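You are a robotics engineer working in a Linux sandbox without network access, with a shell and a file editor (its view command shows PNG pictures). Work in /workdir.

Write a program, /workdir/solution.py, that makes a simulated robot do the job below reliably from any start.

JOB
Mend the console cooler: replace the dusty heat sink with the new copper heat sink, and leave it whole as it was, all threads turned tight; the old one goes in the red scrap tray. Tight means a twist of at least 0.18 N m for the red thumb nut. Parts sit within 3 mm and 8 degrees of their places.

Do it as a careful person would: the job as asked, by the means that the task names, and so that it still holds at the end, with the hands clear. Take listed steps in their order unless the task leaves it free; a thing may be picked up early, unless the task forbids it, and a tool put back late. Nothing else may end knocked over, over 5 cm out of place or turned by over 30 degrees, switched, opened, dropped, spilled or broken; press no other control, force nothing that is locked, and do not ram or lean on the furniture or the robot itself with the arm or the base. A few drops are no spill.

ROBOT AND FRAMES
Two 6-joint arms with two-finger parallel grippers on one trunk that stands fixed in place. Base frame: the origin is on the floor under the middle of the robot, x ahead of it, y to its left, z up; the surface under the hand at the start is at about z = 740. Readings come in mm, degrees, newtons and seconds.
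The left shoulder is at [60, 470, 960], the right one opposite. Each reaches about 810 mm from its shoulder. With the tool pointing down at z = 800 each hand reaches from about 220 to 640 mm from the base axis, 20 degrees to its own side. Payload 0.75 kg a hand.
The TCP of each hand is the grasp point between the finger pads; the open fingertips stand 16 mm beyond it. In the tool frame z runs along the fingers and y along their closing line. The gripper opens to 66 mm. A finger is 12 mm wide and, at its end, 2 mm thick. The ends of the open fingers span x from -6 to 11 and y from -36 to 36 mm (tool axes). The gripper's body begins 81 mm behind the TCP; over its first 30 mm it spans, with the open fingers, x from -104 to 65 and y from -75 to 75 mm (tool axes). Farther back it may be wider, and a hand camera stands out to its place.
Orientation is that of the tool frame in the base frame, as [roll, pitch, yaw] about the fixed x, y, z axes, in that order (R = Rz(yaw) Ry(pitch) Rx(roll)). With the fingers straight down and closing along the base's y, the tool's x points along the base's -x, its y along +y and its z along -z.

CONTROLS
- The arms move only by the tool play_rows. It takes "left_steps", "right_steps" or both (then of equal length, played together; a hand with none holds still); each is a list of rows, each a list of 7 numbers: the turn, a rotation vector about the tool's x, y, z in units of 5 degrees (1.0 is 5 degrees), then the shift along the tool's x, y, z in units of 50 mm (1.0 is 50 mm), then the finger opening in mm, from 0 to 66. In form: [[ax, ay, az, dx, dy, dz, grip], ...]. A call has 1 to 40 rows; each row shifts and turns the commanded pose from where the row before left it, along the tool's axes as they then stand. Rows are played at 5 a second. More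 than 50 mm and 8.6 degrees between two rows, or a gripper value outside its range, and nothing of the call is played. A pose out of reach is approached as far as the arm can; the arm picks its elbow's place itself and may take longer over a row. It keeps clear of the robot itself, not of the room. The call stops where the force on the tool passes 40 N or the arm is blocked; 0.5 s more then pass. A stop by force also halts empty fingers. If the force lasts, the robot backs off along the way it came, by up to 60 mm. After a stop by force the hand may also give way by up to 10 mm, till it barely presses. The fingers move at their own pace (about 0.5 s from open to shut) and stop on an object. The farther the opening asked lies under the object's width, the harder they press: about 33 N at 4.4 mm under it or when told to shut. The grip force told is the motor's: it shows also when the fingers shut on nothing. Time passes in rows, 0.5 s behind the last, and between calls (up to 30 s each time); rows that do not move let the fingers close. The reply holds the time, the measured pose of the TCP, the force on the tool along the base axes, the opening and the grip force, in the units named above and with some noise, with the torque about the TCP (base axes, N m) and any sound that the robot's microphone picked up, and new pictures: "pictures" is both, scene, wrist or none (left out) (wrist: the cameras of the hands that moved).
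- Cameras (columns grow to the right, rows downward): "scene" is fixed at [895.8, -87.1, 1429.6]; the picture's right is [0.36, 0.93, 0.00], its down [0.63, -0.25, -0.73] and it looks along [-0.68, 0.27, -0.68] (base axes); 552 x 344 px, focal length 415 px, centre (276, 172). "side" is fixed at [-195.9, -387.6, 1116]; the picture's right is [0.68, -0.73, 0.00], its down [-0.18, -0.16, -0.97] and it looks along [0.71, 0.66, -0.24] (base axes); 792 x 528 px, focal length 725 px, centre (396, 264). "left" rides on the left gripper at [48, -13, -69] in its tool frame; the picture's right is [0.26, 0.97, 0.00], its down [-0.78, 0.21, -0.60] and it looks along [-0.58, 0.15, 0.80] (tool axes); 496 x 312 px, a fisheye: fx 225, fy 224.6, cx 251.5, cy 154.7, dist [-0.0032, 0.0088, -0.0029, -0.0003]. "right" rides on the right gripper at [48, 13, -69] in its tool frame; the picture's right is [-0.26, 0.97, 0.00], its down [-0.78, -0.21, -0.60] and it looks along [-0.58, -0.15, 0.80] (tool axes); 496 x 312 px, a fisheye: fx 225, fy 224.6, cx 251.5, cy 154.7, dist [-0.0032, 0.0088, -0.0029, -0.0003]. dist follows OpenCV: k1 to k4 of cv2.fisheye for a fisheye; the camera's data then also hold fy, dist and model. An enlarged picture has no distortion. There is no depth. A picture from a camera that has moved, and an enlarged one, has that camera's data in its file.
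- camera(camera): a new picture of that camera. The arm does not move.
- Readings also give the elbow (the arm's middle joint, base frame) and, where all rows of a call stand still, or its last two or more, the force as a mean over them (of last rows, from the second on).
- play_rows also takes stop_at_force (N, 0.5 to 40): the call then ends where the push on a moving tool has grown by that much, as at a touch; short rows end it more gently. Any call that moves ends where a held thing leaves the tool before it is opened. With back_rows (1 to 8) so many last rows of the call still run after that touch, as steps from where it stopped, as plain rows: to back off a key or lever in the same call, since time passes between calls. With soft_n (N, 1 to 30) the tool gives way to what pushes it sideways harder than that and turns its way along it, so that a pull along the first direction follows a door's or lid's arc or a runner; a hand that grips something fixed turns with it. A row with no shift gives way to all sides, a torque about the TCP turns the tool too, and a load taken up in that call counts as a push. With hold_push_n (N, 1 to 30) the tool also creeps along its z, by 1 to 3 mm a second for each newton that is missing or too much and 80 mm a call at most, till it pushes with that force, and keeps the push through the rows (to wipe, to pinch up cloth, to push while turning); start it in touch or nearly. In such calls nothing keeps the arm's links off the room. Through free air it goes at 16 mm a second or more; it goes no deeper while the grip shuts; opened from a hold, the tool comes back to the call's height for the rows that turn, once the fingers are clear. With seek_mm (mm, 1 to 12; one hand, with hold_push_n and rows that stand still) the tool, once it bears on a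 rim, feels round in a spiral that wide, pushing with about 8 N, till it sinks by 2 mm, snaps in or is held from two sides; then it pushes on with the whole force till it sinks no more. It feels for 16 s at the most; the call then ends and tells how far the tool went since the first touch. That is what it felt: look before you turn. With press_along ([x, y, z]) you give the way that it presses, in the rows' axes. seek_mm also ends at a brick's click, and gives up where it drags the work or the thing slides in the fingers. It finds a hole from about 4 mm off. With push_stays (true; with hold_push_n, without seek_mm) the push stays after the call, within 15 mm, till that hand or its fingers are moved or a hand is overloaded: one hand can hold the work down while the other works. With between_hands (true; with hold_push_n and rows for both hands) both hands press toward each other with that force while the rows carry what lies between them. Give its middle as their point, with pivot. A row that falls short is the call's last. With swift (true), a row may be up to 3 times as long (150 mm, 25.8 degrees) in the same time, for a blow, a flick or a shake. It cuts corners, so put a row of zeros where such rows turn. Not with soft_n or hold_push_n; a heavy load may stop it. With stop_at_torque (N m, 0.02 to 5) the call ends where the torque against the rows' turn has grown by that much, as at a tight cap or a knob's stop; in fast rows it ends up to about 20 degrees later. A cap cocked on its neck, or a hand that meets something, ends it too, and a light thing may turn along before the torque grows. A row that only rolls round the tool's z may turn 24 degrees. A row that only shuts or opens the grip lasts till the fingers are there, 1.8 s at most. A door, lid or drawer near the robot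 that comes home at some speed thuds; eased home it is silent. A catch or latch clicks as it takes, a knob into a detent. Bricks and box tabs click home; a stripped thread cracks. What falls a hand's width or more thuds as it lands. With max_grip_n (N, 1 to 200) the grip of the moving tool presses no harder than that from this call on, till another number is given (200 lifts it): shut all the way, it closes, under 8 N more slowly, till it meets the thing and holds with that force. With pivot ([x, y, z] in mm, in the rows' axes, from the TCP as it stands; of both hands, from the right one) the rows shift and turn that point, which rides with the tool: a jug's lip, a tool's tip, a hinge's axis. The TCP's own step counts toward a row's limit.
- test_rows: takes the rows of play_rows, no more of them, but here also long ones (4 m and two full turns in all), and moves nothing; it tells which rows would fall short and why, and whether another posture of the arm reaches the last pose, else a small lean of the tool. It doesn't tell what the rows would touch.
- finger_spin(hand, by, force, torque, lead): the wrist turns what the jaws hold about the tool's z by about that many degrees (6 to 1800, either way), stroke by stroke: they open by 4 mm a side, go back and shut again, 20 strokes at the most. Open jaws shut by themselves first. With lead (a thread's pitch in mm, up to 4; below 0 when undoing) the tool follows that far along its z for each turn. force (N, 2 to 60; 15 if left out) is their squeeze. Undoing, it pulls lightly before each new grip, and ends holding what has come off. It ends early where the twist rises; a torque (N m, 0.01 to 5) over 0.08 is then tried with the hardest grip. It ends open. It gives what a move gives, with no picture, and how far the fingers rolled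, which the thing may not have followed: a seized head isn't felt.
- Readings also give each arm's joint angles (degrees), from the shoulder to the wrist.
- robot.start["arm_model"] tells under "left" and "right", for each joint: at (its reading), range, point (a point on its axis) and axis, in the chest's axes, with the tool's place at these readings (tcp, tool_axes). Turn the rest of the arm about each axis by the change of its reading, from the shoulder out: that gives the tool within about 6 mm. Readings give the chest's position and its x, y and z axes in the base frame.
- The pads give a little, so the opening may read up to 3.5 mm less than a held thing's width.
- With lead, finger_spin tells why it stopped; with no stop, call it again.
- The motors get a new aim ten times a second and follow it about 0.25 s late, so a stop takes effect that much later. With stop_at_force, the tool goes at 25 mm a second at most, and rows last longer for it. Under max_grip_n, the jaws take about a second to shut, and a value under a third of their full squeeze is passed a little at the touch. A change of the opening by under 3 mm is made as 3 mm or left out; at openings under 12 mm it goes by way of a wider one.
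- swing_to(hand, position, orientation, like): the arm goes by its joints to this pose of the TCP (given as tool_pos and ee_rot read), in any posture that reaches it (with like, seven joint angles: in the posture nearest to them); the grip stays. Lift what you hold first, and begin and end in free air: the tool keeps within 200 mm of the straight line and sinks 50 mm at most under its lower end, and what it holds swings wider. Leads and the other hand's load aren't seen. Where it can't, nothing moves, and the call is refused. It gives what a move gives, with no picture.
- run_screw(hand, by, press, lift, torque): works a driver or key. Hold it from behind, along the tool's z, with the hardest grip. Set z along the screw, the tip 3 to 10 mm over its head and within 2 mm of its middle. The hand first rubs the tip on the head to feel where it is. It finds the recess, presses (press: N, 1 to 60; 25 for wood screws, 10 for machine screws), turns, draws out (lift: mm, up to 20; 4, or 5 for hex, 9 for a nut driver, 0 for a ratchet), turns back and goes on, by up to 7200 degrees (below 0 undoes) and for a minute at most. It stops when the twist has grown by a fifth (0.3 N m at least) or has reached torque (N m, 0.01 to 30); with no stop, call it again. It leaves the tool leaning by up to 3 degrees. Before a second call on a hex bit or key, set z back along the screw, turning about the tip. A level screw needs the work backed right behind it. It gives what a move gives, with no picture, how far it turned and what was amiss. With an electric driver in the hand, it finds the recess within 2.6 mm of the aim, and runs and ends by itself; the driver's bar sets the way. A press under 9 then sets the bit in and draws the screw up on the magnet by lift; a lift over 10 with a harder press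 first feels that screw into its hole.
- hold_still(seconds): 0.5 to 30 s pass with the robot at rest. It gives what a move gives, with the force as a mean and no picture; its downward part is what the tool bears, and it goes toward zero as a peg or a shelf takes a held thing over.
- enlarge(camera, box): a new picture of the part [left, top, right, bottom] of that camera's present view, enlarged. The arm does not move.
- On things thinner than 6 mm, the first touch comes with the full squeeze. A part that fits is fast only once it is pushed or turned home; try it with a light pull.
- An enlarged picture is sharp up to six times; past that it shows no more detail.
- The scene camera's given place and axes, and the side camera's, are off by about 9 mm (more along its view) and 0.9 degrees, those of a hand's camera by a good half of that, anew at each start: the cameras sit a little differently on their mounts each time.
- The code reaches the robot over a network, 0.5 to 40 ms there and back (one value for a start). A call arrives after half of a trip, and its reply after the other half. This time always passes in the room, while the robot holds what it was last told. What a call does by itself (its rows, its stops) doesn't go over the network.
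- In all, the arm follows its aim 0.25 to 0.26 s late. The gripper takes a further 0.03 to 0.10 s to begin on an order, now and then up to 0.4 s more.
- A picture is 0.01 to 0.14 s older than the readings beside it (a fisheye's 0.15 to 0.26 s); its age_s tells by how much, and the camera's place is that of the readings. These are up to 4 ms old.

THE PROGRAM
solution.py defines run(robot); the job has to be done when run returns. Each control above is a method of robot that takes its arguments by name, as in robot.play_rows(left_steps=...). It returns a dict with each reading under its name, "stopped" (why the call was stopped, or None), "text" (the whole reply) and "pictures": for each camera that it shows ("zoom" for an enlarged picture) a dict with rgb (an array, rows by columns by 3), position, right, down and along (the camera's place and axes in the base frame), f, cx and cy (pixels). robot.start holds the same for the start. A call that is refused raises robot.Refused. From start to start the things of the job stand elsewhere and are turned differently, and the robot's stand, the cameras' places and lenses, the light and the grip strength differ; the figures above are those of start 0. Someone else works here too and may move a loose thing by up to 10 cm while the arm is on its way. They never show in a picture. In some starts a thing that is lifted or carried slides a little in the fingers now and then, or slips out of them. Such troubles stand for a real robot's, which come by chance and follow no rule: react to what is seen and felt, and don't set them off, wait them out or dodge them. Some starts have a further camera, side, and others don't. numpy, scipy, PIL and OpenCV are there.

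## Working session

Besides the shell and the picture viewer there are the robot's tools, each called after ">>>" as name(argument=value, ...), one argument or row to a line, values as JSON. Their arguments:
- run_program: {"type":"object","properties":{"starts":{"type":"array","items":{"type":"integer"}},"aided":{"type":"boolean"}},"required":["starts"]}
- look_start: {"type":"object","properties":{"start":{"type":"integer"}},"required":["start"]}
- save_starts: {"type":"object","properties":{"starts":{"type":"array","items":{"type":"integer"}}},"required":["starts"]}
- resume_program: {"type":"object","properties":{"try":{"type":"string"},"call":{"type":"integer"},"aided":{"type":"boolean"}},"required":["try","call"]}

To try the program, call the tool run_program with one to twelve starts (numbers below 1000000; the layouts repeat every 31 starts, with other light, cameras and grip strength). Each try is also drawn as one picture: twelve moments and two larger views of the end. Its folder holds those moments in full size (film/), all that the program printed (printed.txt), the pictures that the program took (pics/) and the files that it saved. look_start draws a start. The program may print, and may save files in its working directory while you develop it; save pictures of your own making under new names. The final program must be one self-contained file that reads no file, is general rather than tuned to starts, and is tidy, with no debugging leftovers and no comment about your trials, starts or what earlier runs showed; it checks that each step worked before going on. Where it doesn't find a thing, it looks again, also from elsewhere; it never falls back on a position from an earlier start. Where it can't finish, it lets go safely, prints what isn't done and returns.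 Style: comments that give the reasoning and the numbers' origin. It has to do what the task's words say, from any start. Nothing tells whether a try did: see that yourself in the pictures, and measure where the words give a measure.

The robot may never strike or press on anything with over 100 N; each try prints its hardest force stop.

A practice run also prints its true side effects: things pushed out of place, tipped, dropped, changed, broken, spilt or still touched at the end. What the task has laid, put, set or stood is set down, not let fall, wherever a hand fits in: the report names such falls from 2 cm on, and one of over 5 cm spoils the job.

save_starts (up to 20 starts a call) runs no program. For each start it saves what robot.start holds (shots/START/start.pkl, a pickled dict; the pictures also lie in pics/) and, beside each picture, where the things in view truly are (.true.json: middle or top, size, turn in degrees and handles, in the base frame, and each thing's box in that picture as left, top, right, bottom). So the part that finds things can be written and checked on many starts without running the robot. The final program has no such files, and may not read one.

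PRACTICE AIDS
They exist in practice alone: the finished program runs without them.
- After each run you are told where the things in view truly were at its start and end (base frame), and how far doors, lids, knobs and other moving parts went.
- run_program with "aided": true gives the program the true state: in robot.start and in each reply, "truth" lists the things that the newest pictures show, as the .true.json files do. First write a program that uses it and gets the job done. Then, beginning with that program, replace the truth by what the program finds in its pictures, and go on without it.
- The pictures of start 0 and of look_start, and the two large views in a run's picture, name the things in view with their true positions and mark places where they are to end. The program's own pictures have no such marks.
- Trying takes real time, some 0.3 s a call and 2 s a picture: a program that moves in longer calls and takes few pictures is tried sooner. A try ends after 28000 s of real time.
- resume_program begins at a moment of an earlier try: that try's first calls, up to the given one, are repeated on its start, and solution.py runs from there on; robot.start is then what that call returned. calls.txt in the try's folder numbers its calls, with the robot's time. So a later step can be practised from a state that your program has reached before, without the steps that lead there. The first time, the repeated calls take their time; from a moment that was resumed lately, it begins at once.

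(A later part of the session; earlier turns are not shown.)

View /tmp/m.png

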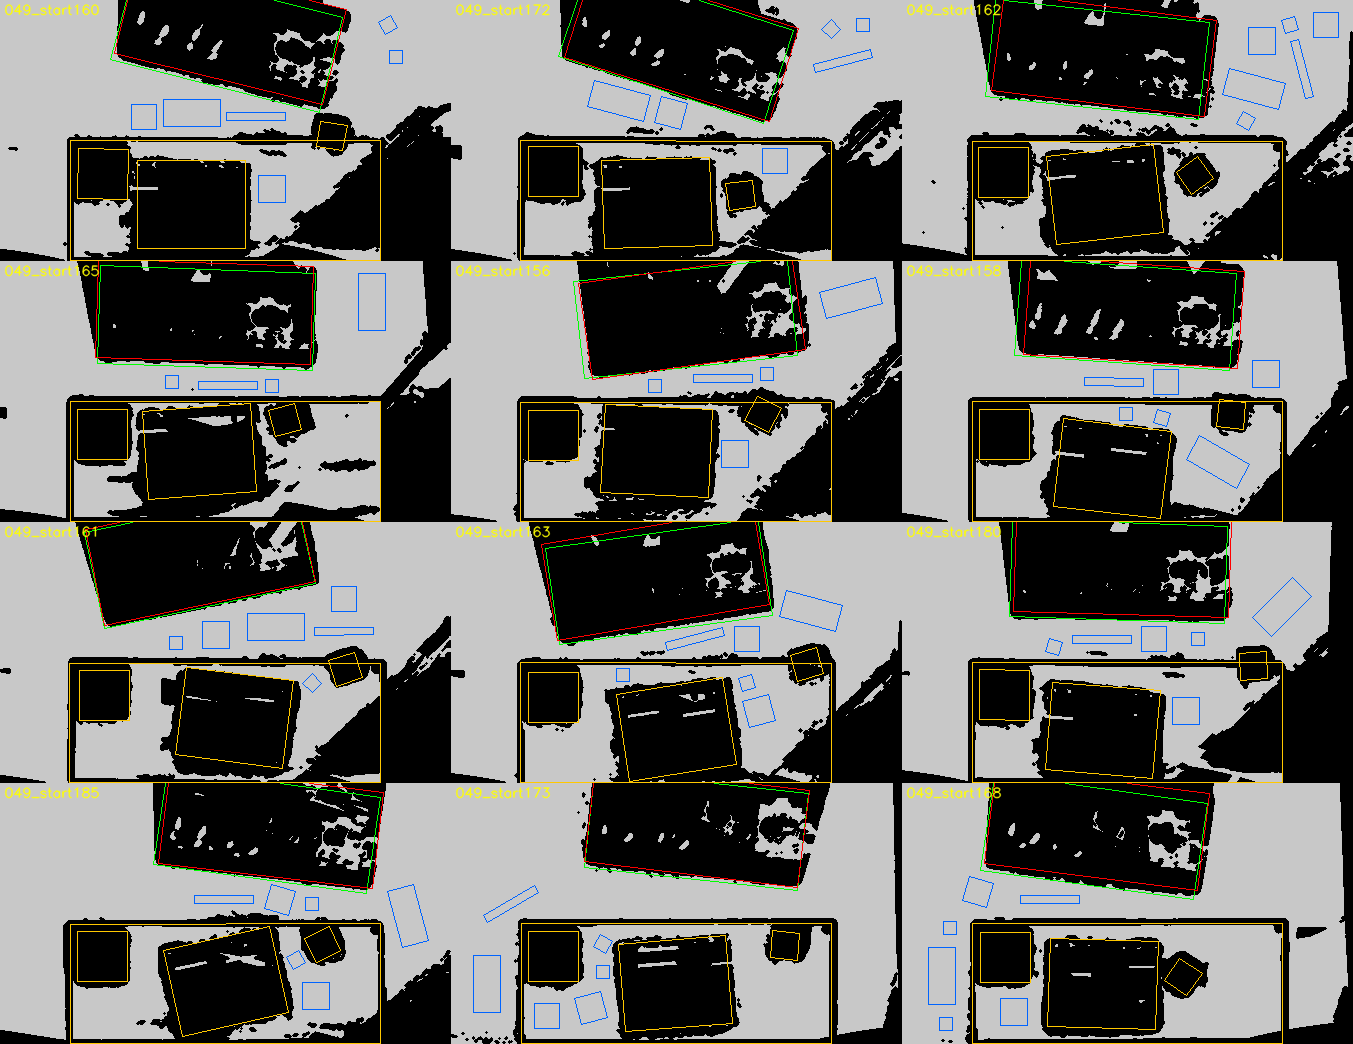

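```bash
cd /workdir/dev; ls; wc -l p*.py; cat p7_eyes.py
```

```text
bak
bd.py
bm.py
bundle.py
cons.py
dfit.py
e1.py
e10.py
e11.py
e12.py
e13.py
e14.py
e15.py
e16.py
e17.py
e18.py
e19.py
e2.py
e20.py
e3.py
e30.py
e4.py
e5.py
e6.py
e7.py
e8.py
e9.py
e_a0.py
e_cal.py
e_lib.py
ed.py
ff.py
ff2.py
g1.py
g10.py
g11.py
g12.py
g13.py
g14.py
g15.py
g16.py
g17.py
g18.py
g19.py
g2.py
g20.py
g21.py
g22.py
g23.py
g24.py
g3.py
g30.py
g31.py
g32.py
g33.py
g4.py
g5.py
g6.py
g7.py
g8.py
g9.py
good_044.py
gz.py
h1.py
h10.py
h11.py
h12.py
h13.py
h14.py
h2.py
h3.py
h4.py
h5.py
h6.py
h7.py
h8.py
h9.py
kin.py
lg.py
lib0.py
ls_log.py
mk.sh
mont.py
new_p4.py
nuttab.py
nz.py
off.py
old_p3.py
old_p3b.py
old_p4.py
old_p7.py
old_p7b.py
old_p9.py
old_p9b.py
p0_head.py
p1_pose.py
p2_shape.py
p3_models.py
p4_fit.py
p4b_find.py
p5_kin.py
p6_arm.py
p7_eyes.py
p8_plan.py
p9_job.py
plot.py
pz_run.py
reach.py
reach2.py
res.py
res2.py
rp.py
ser.py
show.py
st.py
sv.py
t1.py
tm.py
tr.py
truth.py
v.py
x_dbg.py
x_inj.py
x_log.py
   23 p0_head.py
   57 p1_pose.py
  111 p2_shape.py
  211 p3_models.py
  164 p4_fit.py
   69 p4b_find.py
   43 p5_kin.py
  188 p6_arm.py
  410 p7_eyes.py
  149 p8_plan.py
  467 p9_job.py
   17 plot.py
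   13 pz_run.py
 1922 total


# ---------------------------------------------------------------------------
# The workplace: where everything is, and how that is found out
# ---------------------------------------------------------------------------

HIGH = 1055.0               # the TCP's height for looking round: a held part passes the leaflet's top
FOUND = 0.5                 # share of a thing's edges that a fit has to find


def upright(point, yaw=0.0):
    """Tool pose with the fingers straight down."""
    return shift(*point) @ rot_z(yaw) @ rot_y(180)


def raised(T, by):
    return shift(z=by) @ T


def leaned(T, point, towards, angle):
    """T turned about the point, so that what is above the point leans towards a place."""
    axis = np.cross((0, 0, 1), np.asarray(towards) - point)
    return shift(*point) @ pose(turn=angle * axis / norm(axis)) @ shift(*-np.asarray(point)) @ T


class Workplace:
    def __init__(self, robot):
        self.robot = robot
        self.arms = [Arm(robot, 'left'), Arm(robot, 'right')]
        self.arm = None         # the one at work; the other waits at its own side
        self.things = make_things()
        (self.board, self.console, self.tray, self.dusty, self.copper,
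         self.collar, self.fan, self.bar, *self.nuts) = self.things
        for part in (self.dusty, self.collar, self.fan, self.bar, *self.nuts):
            part.seated = True
        self.held = None        # the thing in the fingers
        self.in_hand = None     # and its pose in the tool's frame
        # The robot keeps the hand off its stand; as test_rows tells, by up to 15 mm more than the shapes.
        self.stand, self.wide_stand = stand_shape(0), stand_shape(15)
        self.balked = []        # poses that the robot would not go to all the same
        self.leaflet = None     # its pose; its ends are found only to about 35 mm
        self.page, self.wide_page = leaflet_shape(0), leaflet_shape(35)
        # Bare ground, in cells of 2 mm in the board's frame: from the board's near edge (the
        # table ends there) to behind the leaflet's foot, and 140 mm beyond either end.
        self.xs, self.ys = np.arange(-450.0, 451, 2), np.arange(-120.0, 401, 2)
        self.bare, self.seen = np.zeros((2, len(self.ys), len(self.xs)), bool)

    # --- getting about ---

    def go(self, *poses, **options):
        """Moves the working arm through free air."""
        if self.arm.move(*poses, **options):
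            return
        if self.arm.reply['stopped']:
            raise Trouble(f'the {self.arm.side} arm was {self.arm.reply["stopped"]}')
        self.balked.append(poses[-1])
        raise Trouble(f'the {self.arm.side} arm fell short')

    def go_home(self, arm):
        self.arm = arm
        home = upright((300, np.sign(SHOULDER[arm.side][1]) * 380, HIGH))
        self.travel(arm.rolled(home, 0), HIGH)

    def use(self, arm):
        """Makes this the working arm, and calibrates it as soon as the console is known."""
        if arm is not self.arm:
            self.go_home(self.arm)
            self.arm = arm
        if not arm.calibrated and self.console.T is not None:
            self.calibrate()

    def travel(self, T, level):
        """Up to the level, across, and down to the pose; round the leaflet's corner if need be."""
        self.arm.settle()
        way = [raised(end, max(level - end[2, 3], 0)) for end in (self.arm.tool, T)]
        if self.leaflet is not None and level < HIGH - 1:
            behind = [max(apply(inv(self.leaflet), end[:3, 3])[1] + 30, 0) for end in way]
            way[1:1] = [shift(*-depth * self.leaflet[:3, 1]) @ end
                        for depth, end in zip(behind, way) if depth]
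        self.go(*way, T)

    def view_pose(self, arm, point, height, yaw=None, roll=0.0, lean=0):
        """A pose, leaning no more than it must, that shows the point clear of the fingers.

        The view is free between the tool's own direction and 29 degrees from it. The point is
        put at 14 degrees; the camera sits 48 mm beside the TCP and 69 mm behind it.
        """
        for angle in range(lean, 46, 3):
            far = (height - point[2]) / np.cos(np.radians(angle))
            T = leaned(upright(point + (0, 0, far), yaw or 0.0), point, SHOULDER[arm.side], angle)
            for T in [arm.rolled(T, roll)] if yaw is None else [T, T @ rot_z(180)]:
                T = T @ shift(0.25 * (far + 69) - 48)
                if arm.reaches(T, 5):
                    return T
        return None

    # --- seeing things ---

    def place(self, thing, T):
        """Notes a thing's pose. What sits in the console goes with it."""
        if thing is self.console:
            for part in self.things:
                if part.seated:
                    part.T = T @ (part.seat if part.T is None else inv(thing.T) @ part.T)
        thing.T = T

    def in_front(self):
        """The fingers and what they hold, as fit_shape takes what may hide a thing."""
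        hand = inv(self.arm.mount)
        return ([(fingers_shape(self.arm.opening), hand, 1.5)]
                + ([(self.held.shape, hand @ self.in_hand, 1.5)] if self.held else []))

    def screens(self, view, thing):
        """All that may hide the thing: hand, stand, and whatever reaches higher than its foot."""
        foot = -np.inf if thing.T is None else thing.T[2, 3] + 2
        return self.in_front() + [(self.stand, inv(view.pose), 0.0)] + [
            (other.shape, inv(view.pose) @ other.T, 0.0) for other in self.things[1:]
            if other not in (thing, self.held) and other.T is not None
            and other.T[2, 3] + other.size[2] > foot]

    def close_up(self, points, margin):
        """A picture enlarged on the points, with margin mm round them."""
        lens = self.arm.lens
        points = apply(inv(self.arm.camera), points)
        pixels, size = lens.project(points), np.array(lens.rgb.shape[1::-1])
        scale = lens.f / np.linalg.norm(points, axis=1).mean()
        # A field of less than 125 mm would show ridges and bevels that the shapes lack.
        side = min(max(np.ptp(pixels, axis=0).max() + 2 * margin * scale, 125 * scale), size[1])
        corner = np.clip((pixels.min(0) + pixels.max(0) - side) / 2, 0, size - side)
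        return self.arm.picture([int(c) for c in (*corner, *(corner + side))])

    def fit(self, view, thing, guesses, sigma):
        """The best fit of the thing from any of the guesses, in the base frame."""
        others = self.screens(view, thing)

        def attempt(guesses, sigma):
            fit = max((fit_shape(view, thing.shape, T, T @ shift(z=thing.size[2]), sigma, others)
                       for T in inv(view.pose) @ np.array(guesses)), key=lambda fit: fit.share)
            return Fit(view.pose @ fit.T, fit.share, fit.count)

        best = attempt(guesses, sigma)
        for _ in range(3 if max(sigma[:3]) > 4 else 0):     # a wide search is narrowed down
            last, best = best, attempt([best.T @ move for move in (np.eye(4), *thing.alike)],
                                       np.minimum(sigma, 2.5))
            if best.share < last.share + 0.03:
                break
        return best

    def see_console(self, view):
        """Takes the console's pose from the picture: it is loose, and slides easily.

        True fits find 70 to 90 % of its edges, those that lock on beside it up to 65 %. So a
        poor fit may confirm its place, but not change it.
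        """
        fits = []
        for spread in (3.0, 10.0):
            fits.append(self.fit(view, self.console, [self.console.T],
                                 (spread, spread, 1.5, 0.4, 0.4, spread / 2)))
            if fits[-1].share > 0.75:
                break
        fit = max(fits, key=lambda fit: fit.share)
        if fit.share < (FOUND if norm(six(inv(self.console.T) @ fit.T)) < 2.5 else 0.67):
            raise Lost(self.console)
        self.place(self.console, fit.T)

    def see(self, thing, spread):
        """Takes a close look at a thing that should lie within spread mm of where it is noted."""
        view = self.close_up(apply(thing.T, thing.corners()), 2 * spread + 5)
        height, tilt = (spread / 2, spread) if thing.askew else (1, 2)
        fit = self.fit(view, thing, [thing.T], thing.sigma(spread, height, tilt))
        if fit.share < thing.least:
            raise Lost(thing)
        # A fit's tilt is uncertain by a degree or two; so little means that it lies flat.
        flat = shift(*fit.T[:3, 3]) @ rot_z(yaw_of(fit.T))
        top = shift(z=thing.size[2])
        self.place(thing, fit.T if tilt_of(fit.T) > 4 else shift(*(fit.T @ top - flat @ top)[:3, 3]) @ flat)

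    def see_held(self, view):
        """Notes where the part sits in the fingers, and tells whether it shows. It can slide and
        swing about their closing line; the collar can also swivel between them by 11 degrees."""
        thing, hand = self.held, inv(self.arm.mount)
        fins = [shift(k * FIN_PITCH) for k in (-1, 1) if thing in (self.dusty, self.copper)]
        for spread, turns in ((2.0, (0,)), (6.0, (0, -9, 9))):
            pitch = spread * (0.3 if thing in self.nuts else 2)     # a nut's tilt hardly shows
            fit = max((fit_shape(view, thing.shape, hand @ self.in_hand @ move, hand @ shift(3, 0, 12),
                                 (spread, 0.5, spread, 0.5, pitch, spread / 2), self.in_front()[:1])
                       for move in (*map(rot_z, turns), *fins)), key=lambda fit: fit.share)
            if fit.share > thing.least:
                self.in_hand = inv(hand) @ fit.T
                return True
        return False

    def look_at_console(self):
        view = self.close_up(apply(self.console.T, self.console.corners()), 0)
        self.see_console(view)
        return view

    # --- finding things ---

    def level_at(self, point):
        """The height of the ground there."""
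        if self.board.T is None:
            return BOARD
        on_board = np.abs(apply(inv(self.board.T), point)[:2]) < self.board.size[:2] / 2
        return BOARD if on_board.all() else TABLE

    def in_console(self, place):
        return (np.abs(apply(inv(self.console.T), place[:3, 3])[:2]) < (108, 88)).all()

    def candidates(self, view, thing, middle, radius, error, screens=()):
        """(score, pose) of what looks like the thing, best first. A part that has fallen may also
        lie on the console's circuit board, or on what is built up there.

        What is known to be something else is blotted out, error mm wider: things of the same
        colour or shape, and the leaflet with its drawings. Till that is found, only the board counts.
        """
        if thing is self.board:     # the console stands about on its middle
            middle, radius = self.console.T[:3, 3], 120
        cell = 3.0 if thing.size[0] > 200 else 2.0 if radius > 250 else 1.5
        span = np.arange(-radius - thing.size[0] / 2, radius + thing.size[0] / 2, cell)
        known = [(self.wide_page, self.leaflet)] + [
            (other.shape, other.T) for other in self.things if other not in (thing, self.held)
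            and (other.colour == thing.colour or (other.size == thing.size).all())]
        screens = [*screens, *((shape, inv(view.pose) @ T, error) for shape, T in known if T is not None)]

        def at(level):
            return TopView(view, shift(*middle[:2], level + thing.size[2]), span, span,
                           screens).matches(thing, radius)

        found = at(TABLE if thing is self.board else BOARD)
        if self.board.T is not None and self.leaflet is None:
            found = [match for match in found if self.level_at(match[1][:3, 3]) == BOARD]
        if thing.askew:
            found = [match for match in found if not self.in_console(match[1])]
            for height in {19.0, thing.seat[2, 3]}:
                found += [match for match in at(BOARD + height) if self.in_console(match[1])]
        return sorted(found, key=lambda match: -match[0])[:6]

    def spot(self, view, thing, middle, least=0.03):
        """Whether the thing shows in the working hand's wide picture. If so, it is noted."""
        for score, guess in self.candidates(view, thing, middle, 240, 4, self.in_front()):
            if score < least:
                break
            if abs(guess[2, 3] - BOARD) < 1:
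                guess[2, 3] = self.level_at(guess[:3, 3])
            close = view if thing is self.board else self.close_up(apply(guess, thing.corners()), 25)
            guesses, sigma = [guess], (6, 6, 3, 1, 1, 4)
            if thing is self.console:       # under glare its outline may match any way round
                guesses = [guess @ rot_z(90 * k) for k in range(4)]
                sigma = (8, 8, 2, 0.5, 0.5, 4) if self.arm.calibrated else (10, 10, 10, 3, 3, 4)
            elif thing in (self.dusty, self.copper):
                guesses, sigma = [guess @ rot_z(30 * k) for k in range(6)], (6, 6, 3, 6, 6, 10)
            elif thing.askew:
                guesses, sigma = [guess, raised(guess, 8)], thing.sigma(6, 5, 8)
            fit = self.fit(close, thing, guesses, sigma)
            # From above, over half of a thing's edges show, and all of a nut's; a fit that hides them
            # is wrong. Only the board may lie mostly behind the stand, and the tray behind a held part.
            shown = (0.15 if thing is self.board else 0.22 if thing is self.tray and self.held
                     else 0.7 if thing in self.nuts else 0.35)
            if (fit.share > thing.least and fit.count > shown * len(thing.shape.points)
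                    and tilt_of(fit.T) < 30):
                if thing.T is not None:     # of its like-looking poses, the one nearest the last
                    turned = yaw_of(inv(fit.T) @ thing.T)
                    fit.T = fit.T @ rot_z(turned - wrap(turned, thing.period))
                self.place(thing, fit.T)
                return True
        return False

    def places_to_look(self, thing):
        """Where it was, then where the fixed cameras see its like, then all over."""
        if thing.T is not None:
            yield thing.T[:3, 3]
        self.go_home(self.arm)
        for name in ('scene', 'side'):
            if name in self.robot.start['pictures']:
                view = View(self.robot.camera(camera=name)['pictures'][name])
                view.pose = view.told
                yield from (T[:3, 3] for _, T in self.candidates(view, thing, (400, 0), 500, 20)[:2])
        yield from ((x, y, BOARD) for x in (330, 500) for y in (0, -250, 250, -450, 450))

    def look_down_on(self, point, height=HIGH):
        """Brings a hand's camera over the point, and tells whether one could go there."""
        point = np.array((*point[:2], BOARD))
        if not self.held and (not self.arm.calibrated or self.view_pose(self.arm, point, height) is None):
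            self.use(min(self.arms, key=lambda arm: norm(SHOULDER[arm.side] - point)))
        T = self.view_pose(self.arm, point, height)
        if T is not None:
            self.travel(T, height)
        return T is not None

    def find(self, thing):
        for point in self.places_to_look(thing):
            if self.look_down_on(point) and self.spot(self.arm.picture(), thing, point):
                return
        raise Trouble(f'the {thing.name} is nowhere to be seen')

    # --- calibration ---

    def calibrate(self):
        """Finds where the camera sits on the hand, and the errors of the joints' zeros.

        The fingers give the first. The second follows from views of the console from all
        round, for it lies level and still. The second arm is fitted to the first one's console.
        """
        arm, console = self.arm, self.console
        known = any(other.calibrated for other in self.arms)
        start, mount, sights = shift(*console.T[:2, 3], BOARD) @ rot_z(yaw_of(console.T)), None, []

        def misfits(x):
            C, lens = start @ pose(x[12:15], (0, 0, x[15])), mount @ pose(x[6:9], x[9:12])
            # A degree counts as 3 mm, which it is at the distance of the views.
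            gaps = [six(inv(forward(arm.side, q + x[:6])) @ C @ inv(lens @ T)) * (1, 1, 1, 3, 3, 3)
                    for q, T in sights]
            trust = (0.7, 0.7, 0.7, 0.5) if known else (50, 50, 0.7, 20)
            return np.concatenate([*gaps, x / np.r_[[5] * 6, [1] * 3, [0.5] * 3, trust]])

        for x, height, roll, lean in ((0, 230, 0, 0), (-30, 215, 100, 0), (40, 175, -60, 9),
                                      (0, 190, -150, 0), (0, 165, 20, 0)):
            T = self.view_pose(arm, apply(console.T, (x, 0, 30)), BOARD + height, None, roll, lean)
            if T is None:
                continue
            self.travel(T, BOARD + 165)
            if mount is None:
                mount = arm.mount = self.see_fingers()
            view = self.close_up(apply(console.T, console.corners()), 10)
            # Errors of the joints turn the whole view about the hand.
            seen, hand = inv(view.pose) @ console.T, inv(arm.mount)
            for spread in (12 if len(sights) < 2 else 5, 2.5):
                self.place(console, view.pose @ seen)
                fit = fit_shape(view, console.shape, seen, hand, [spread] * 3 + [spread / 4] * 3,
                                self.screens(view, console))
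                seen = fit.T
            if fit.share > FOUND:
                sights.append((arm.read_q, seen))
            x = least_squares(misfits, np.zeros(16)).x
            arm.zeros, arm.reach, arm.mount = x[:6], reach_of(x[2]), mount @ pose(x[6:9], x[9:12])
            self.place(console, start @ pose(x[12:15], (0, 0, x[15])))
        if len(sights) < 3 or np.abs(misfits(x)).max() > 4:
            raise Lost(console)
        arm.calibrated = True

    def see_fingers(self):
        """The camera's pose on the hand. Its turn is told well, its place only to some mm."""
        arm = self.arm
        view, fingers = arm.picture((130, 50, 370, 290)), fingers_shape(min(arm.opening, OPEN))
        fit = Fit(inv(arm.mount))
        for spread in (7, 4, 2):    # at a wrong distance one finger alone fits, so several are tried
            fit = max((fit_shape(view, fingers, shift(z=z) @ fit.T, np.eye(4), [spread] * 3 + [0.5] * 3)
                       for z in (-spread, 0, spread)), key=lambda fit: fit.share)
        return inv(fit.T) if fit.share > FOUND else arm.mount

    # --- the first look round ---

    def survey(self):
        for arm in self.arms:
            self.go_home(arm)
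        self.find(self.console)
        self.use(self.arm)
        self.travel(self.view_pose(self.arm, self.console.T[:3, 3], HIGH, yaw_of(self.console.T) + 90),
                    HIGH)
        if not self.spot(self.arm.picture(), self.board, self.console.T[:3, 3]):
            self.find(self.board)
        if self.board.T[0, 1] < 0:          # its y is to point away from the robot
            self.board.T = self.board.T @ rot_z(180)
        self.board.T = shift(*self.board.T[:2, 3], TABLE) @ rot_z(yaw_of(self.board.T))
        for x, y in ((-300, -10), (-60, 180), (280, 220), (220, 0)):
            point = apply(self.board.T, (x, y, 12))
            T = self.view_pose(self.arm, point, HIGH, yaw_of(self.board.T) + 90)
            if T is not None:
                self.travel(T, HIGH)
                view = self.arm.picture()
                bare, seen = self.ground_in(view)
                self.bare, self.seen = self.bare | bare, self.seen | seen
                for thing in (self.tray, self.copper):
                    if thing.T is None:
                        self.spot(view, thing, point, least=0.12)
        self.bare = ndimage.binary_closing(np.pad(self.bare, 2, 'edge'))[2:-2, 2:-2]    # grain
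        self.find_leaflet()
        for thing in (self.tray, self.copper):
            if thing.T is None:
                self.find(thing)

    def ground_in(self, view):
        """The cells that show bare board or mat (no edges, and their colour), and all that show."""
        top = TopView(view, self.board.T @ shift(z=6), self.xs, self.ys, self.in_front())
        x, y = np.meshgrid(self.xs, self.ys)
        plain = ndimage.binary_erosion(top.seen & (np.abs(top.edges) < 0.35), border_value=1)
        on_board, bare = (np.abs(x) < 310) & (np.abs(y) < 120), np.zeros_like(plain)
        for zone, colour in ((on_board, self.board.colour), (~on_board, (-0.2, 0.2, 4.5))):
            alike = plain & zone & (top.likeness(colour) > 0.25)
            if alike.any():
                usual = np.median(top.colour[alike], axis=0)
                bare |= plain & zone & (top.likeness(usual, (0.08, 0.08, 0.6)) > 0.25)
        return bare, top.seen

    def strike_off(self, thing, place):
        """Notes that the ground under that pose is not bare after all."""
        x, y = np.meshgrid(self.xs, self.ys)
        cells = apply(inv(place) @ self.board.T, np.stack([x, y, 0 * x], -1))[..., :2]
        self.bare &= (np.abs(cells) > thing.size[:2] / 2 + (10, 20)).any(-1)

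    def find_leaflet(self):
        """Its foot is the line behind the board with bare mat before it and none behind it."""
        covered = np.where(self.bare, -1, self.seen * 1) * (self.ys > 130)[:, None]
        across, back = np.mgrid[-220:221:20, -22.5:60:15].reshape(2, -1)
        x, y, yaw = np.mgrid[-200:201:10, 130:300:4, -24:25:2].reshape(3, -1, 1)
        spots = x + 1j * y + (across + 1j * back) * np.exp(1j * np.radians(yaw))
        cells = [(spots.imag - self.ys[0]) / 2, (spots.real - self.xs[0]) / 2]
        best = (ndimage.map_coordinates(covered, cells, order=0) @ np.sign(back)).argmax()
        self.leaflet = self.board.T @ pose((x[best, 0], y[best, 0], 0), (0, 0, yaw[best, 0]))
```

```bash
cd /workdir/dev; cat p8_plan.py
```

```text
# ---------------------------------------------------------------------------
# Planning: which arm, which grasp, and where a part is laid down
# ---------------------------------------------------------------------------

def grasp_of(thing, turn, lean):
    """The tool's pose in the thing's frame. It leans about the closing line, so the pads lie flat.

    A nut is held on the tool's axis, so that rolling spins it true; all else in the middle of
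    the pads.
    """
    tips = thing.tips + 5 * abs(np.sin(np.radians(lean)))
    return (rot_z(turn) @ shift(z=tips) @ rot_y(180 + lean)
            @ shift(-0.5 if thing.period == 1 else -2.8, 0, -16))


def opening_for(thing):
    return min(thing.size[1] + 14, OPEN)


class Planner(Workplace):
    least_room = -2.0       # what the present plan may shrink to, once things are seen from near

    def gaps(self, arm, T, thing):
        """The room between the open hand at that pose and each thing but the one it is after."""
        hand = hand_shape(opening_for(thing), tuple(arm.mount[:3, 3].round()))
        corners, to_hand = apply(T, hand.corners), inv(T)

        def gap(shape, place):
            return min(hand.distance(apply(to_hand @ place, shape.probes)),
                       shape.distance(apply(inv(place), corners)))

        yield gap(self.wide_stand, np.eye(4))
        yield max(gap(self.wide_page, self.leaflet), 0)     # no room, but no collision either
        yield gap(self.page, self.leaflet)
        yield from (gap(other.shape, other.T) for other in self.things[1:] if other is not thing)
        ground = min(corners[:, 2].min() - TABLE, gap(self.board.shape, self.board.T))
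        if ground < 2:      # the fingertips are meant to come near it
            yield ground if ground > -2 else -np.inf

    def can_hold(self, arm, thing, place, grasp, room=2.0, spare=4.0):
        """Whether the arm can hold the thing at that place, and lift it clear of it."""
        T = place @ grasp
        lift = 15 + (thing.entry if self.in_console(place) else 0)
        return (arm.reaches(T, spare) and arm.reaches(raised(T, lift), spare)
                and not any(norm(T[:2, 3] - other[:2, 3]) < 12 and norm(turn_of(inv(other) @ T)) < 10
                            for other in self.balked)
                and all(gap >= room for gap in self.gaps(arm, T, thing)))

    def grasps(self, thing, places, room, most):
        """(arm, grasp) that suit one of the places and lean by most degrees or less: upright ones
        and the working arm first, and among equals the one with the least roll. Where room is
        short, a square part is also taken by its other two sides."""
        square_too = room < 2 and thing.size[0] == thing.size[1]
        choices = []
        for arm, lean in itertools.product(self.arms, range(-most, most + 1, 3)):
            cost = abs(lean) + (0 if arm is self.arm else 6 if arm.calibrated else 14)
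            for turn in range(0, 360, 30 if thing in self.nuts else 90 if square_too else 180):
                grasp = grasp_of(thing, turn, lean)
                near = [place for place in places if arm.near(place @ grasp)]
                if near:
                    roll = abs(joints(arm.side, near[0] @ grasp)[5])
                    choices.append((cost + roll / 180, arm, grasp, near))
        for _, arm, grasp, near in sorted(choices, key=lambda choice: choice[0]):
            if any(self.can_hold(arm, thing, place, grasp, room) for place in near):
                yield arm, grasp

    def held_grasps(self):
        """The grasp on the held part. Then the same with the part up to 12 degrees aslant, which
        may suit the arm better: it is set down on an edge, 12 mm high at most, and settles."""
        for tilt in (0, 4, -4, 8, -8, 12, -12):
            high = self.held.size[0] * abs(np.sin(np.radians(tilt)))
            if high < 12:
                yield self.arm, shift(z=high / 2) @ rot_y(tilt) @ inv(self.in_hand)

    def seats(self, thing):
        """Its poses in the console. The new sink may go either way round, a nut any way."""
        turns = range(0, 360, 30) if thing in self.nuts else (0, 180) if thing is self.copper else (0,)
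        return [self.console.T @ thing.seat @ rot_z(turn) for turn in turns]

    def tray_places(self):
        """Poses on the tray's floor: in the middle, or drawn 14 mm towards a side or corner."""
        return [self.tray.T @ pose((x, y, 4), (0, 0, turn)) for x, y, step in
                [(0, 0, 15)] + [(x, y, 90) for x in (-14, 14) for y in (-14, 14)]
                for turn in range(0, 360, step)]

    def free_spots(self, thing):
        """Poses on bare ground with room for the thing and the fingers, the handiest first."""
        free, to_board = self.bare.astype(np.uint8), inv(self.board.T)
        for other in self.things[1:]:
            for place in (other.T, other.spot):
                if other is not thing and place is not None:
                    size = other.size[:2] + (6, 6 if other in (self.console, self.tray) else 24)
                    corners = apply(to_board @ place, [(*c, 0) for c in rect(0, 0, *size)])[:, :2]
                    cv2.fillConvexPoly(free, np.int32((corners - (self.xs[0], self.ys[0])) / 2), 0)
        near = (self.console.T if thing.spot is None else thing.spot)[:2, 3]
        spots = []
        for turn in range(0, 180, 15):
            fits = []
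            for margin in ((8, 24), (28, 44)):      # just enough, and with room to spare
                cells = apply(rot_z(turn), [(*c, 0) for c in rect(0, 0, *(thing.size[:2] + margin) / 2)])
                kernel = cv2.fillConvexPoly(np.zeros((91, 91), np.uint8), np.int32(cells[:, :2] + 45.5), 1)
                fits.append(cv2.erode(free, kernel, borderType=cv2.BORDER_CONSTANT, borderValue=0))
            for row, column in 4 * np.argwhere(fits[0][::4, ::4]):
                point = apply(self.board.T, (self.xs[column], self.ys[row], 0))
                cost = norm(point[:2] - near) + (0 if fits[1][row, column] else 200)
                spots.append((cost, turn, *point[:2], self.level_at(point)))
        turns = {turn: rot_z(yaw_of(self.board.T) + turn) for turn in range(0, 360, 15)}
        poses = np.zeros((len(spots), 2, 4, 4))
        for pair, (_, turn, *point) in zip(poses, sorted(spots)):
            pair[:] = turns[turn], turns[turn + 180]
            pair[:, :3, 3] = point
        return poses.reshape(-1, 4, 4)

    def parking(self, arm, thing, grasp, spots, room=2.0, spare=25.0):
        """The spots where the arm can lay the thing down, with enough room and reach to spare
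        that it can be taken again though it lies a little off."""
        return (spot for spot in spots[arm.near(spots @ grasp, spare)]
                if self.can_hold(arm, thing, spot, grasp, max(room + 5, 3), spare))

    def plan(self, thing, goals):
        """(arm, grasp, place, whether that is a goal) for the next move of the thing.

        With no goals, the place is a free spot. If no one grasp suits both where the thing lies
        and a goal, it is a free spot from which another grasp does. Two moves with a hand that
        leans little come before one with a hand that leans much. At the very last, the hand's
        box, which is larger than the hand, may overlap a neighbour by 15 mm.
        """
        spots = self.free_spots(thing)
        for most, room in ((24, 2.0), (33, 2.0), (42, -2.0), (42, -15.0)):
            holds, self.least_room = [], min(room - 2, -2)
            for arm, grasp in self.held_grasps() if self.held else self.grasps(thing, [thing.T], room, most):
                holds.append((arm, grasp))
                if goals is None:
                    places = self.parking(arm, thing, grasp, spots, room, 25 if room > 0 else 5)
                else:
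                    places = sorted(goals, key=lambda goal: abs(joints(arm.side, goal @ grasp)[5])
                                    + 5 * norm(goal[:3, 3] - goals[0][:3, 3]))
                for place in places:
                    if self.can_hold(arm, thing, place, grasp, room):
                        return arm, grasp, place, True
            onward = list(itertools.islice(self.grasps(thing, goals or [], room + 2, most), 4))
            for (arm, grasp), (other, regrasp) in itertools.product(holds, onward):
                relays = spots[other.near(spots @ regrasp, 12)]
                for spot in self.parking(arm, thing, grasp, relays, room, 8):
                    if self.can_hold(other, thing, spot, regrasp, max(room + 5, 3), 12):
                        return arm, grasp, spot, False
        raise Trouble(f'there is no place for the {thing.name}') if self.held else Lost(thing)
```

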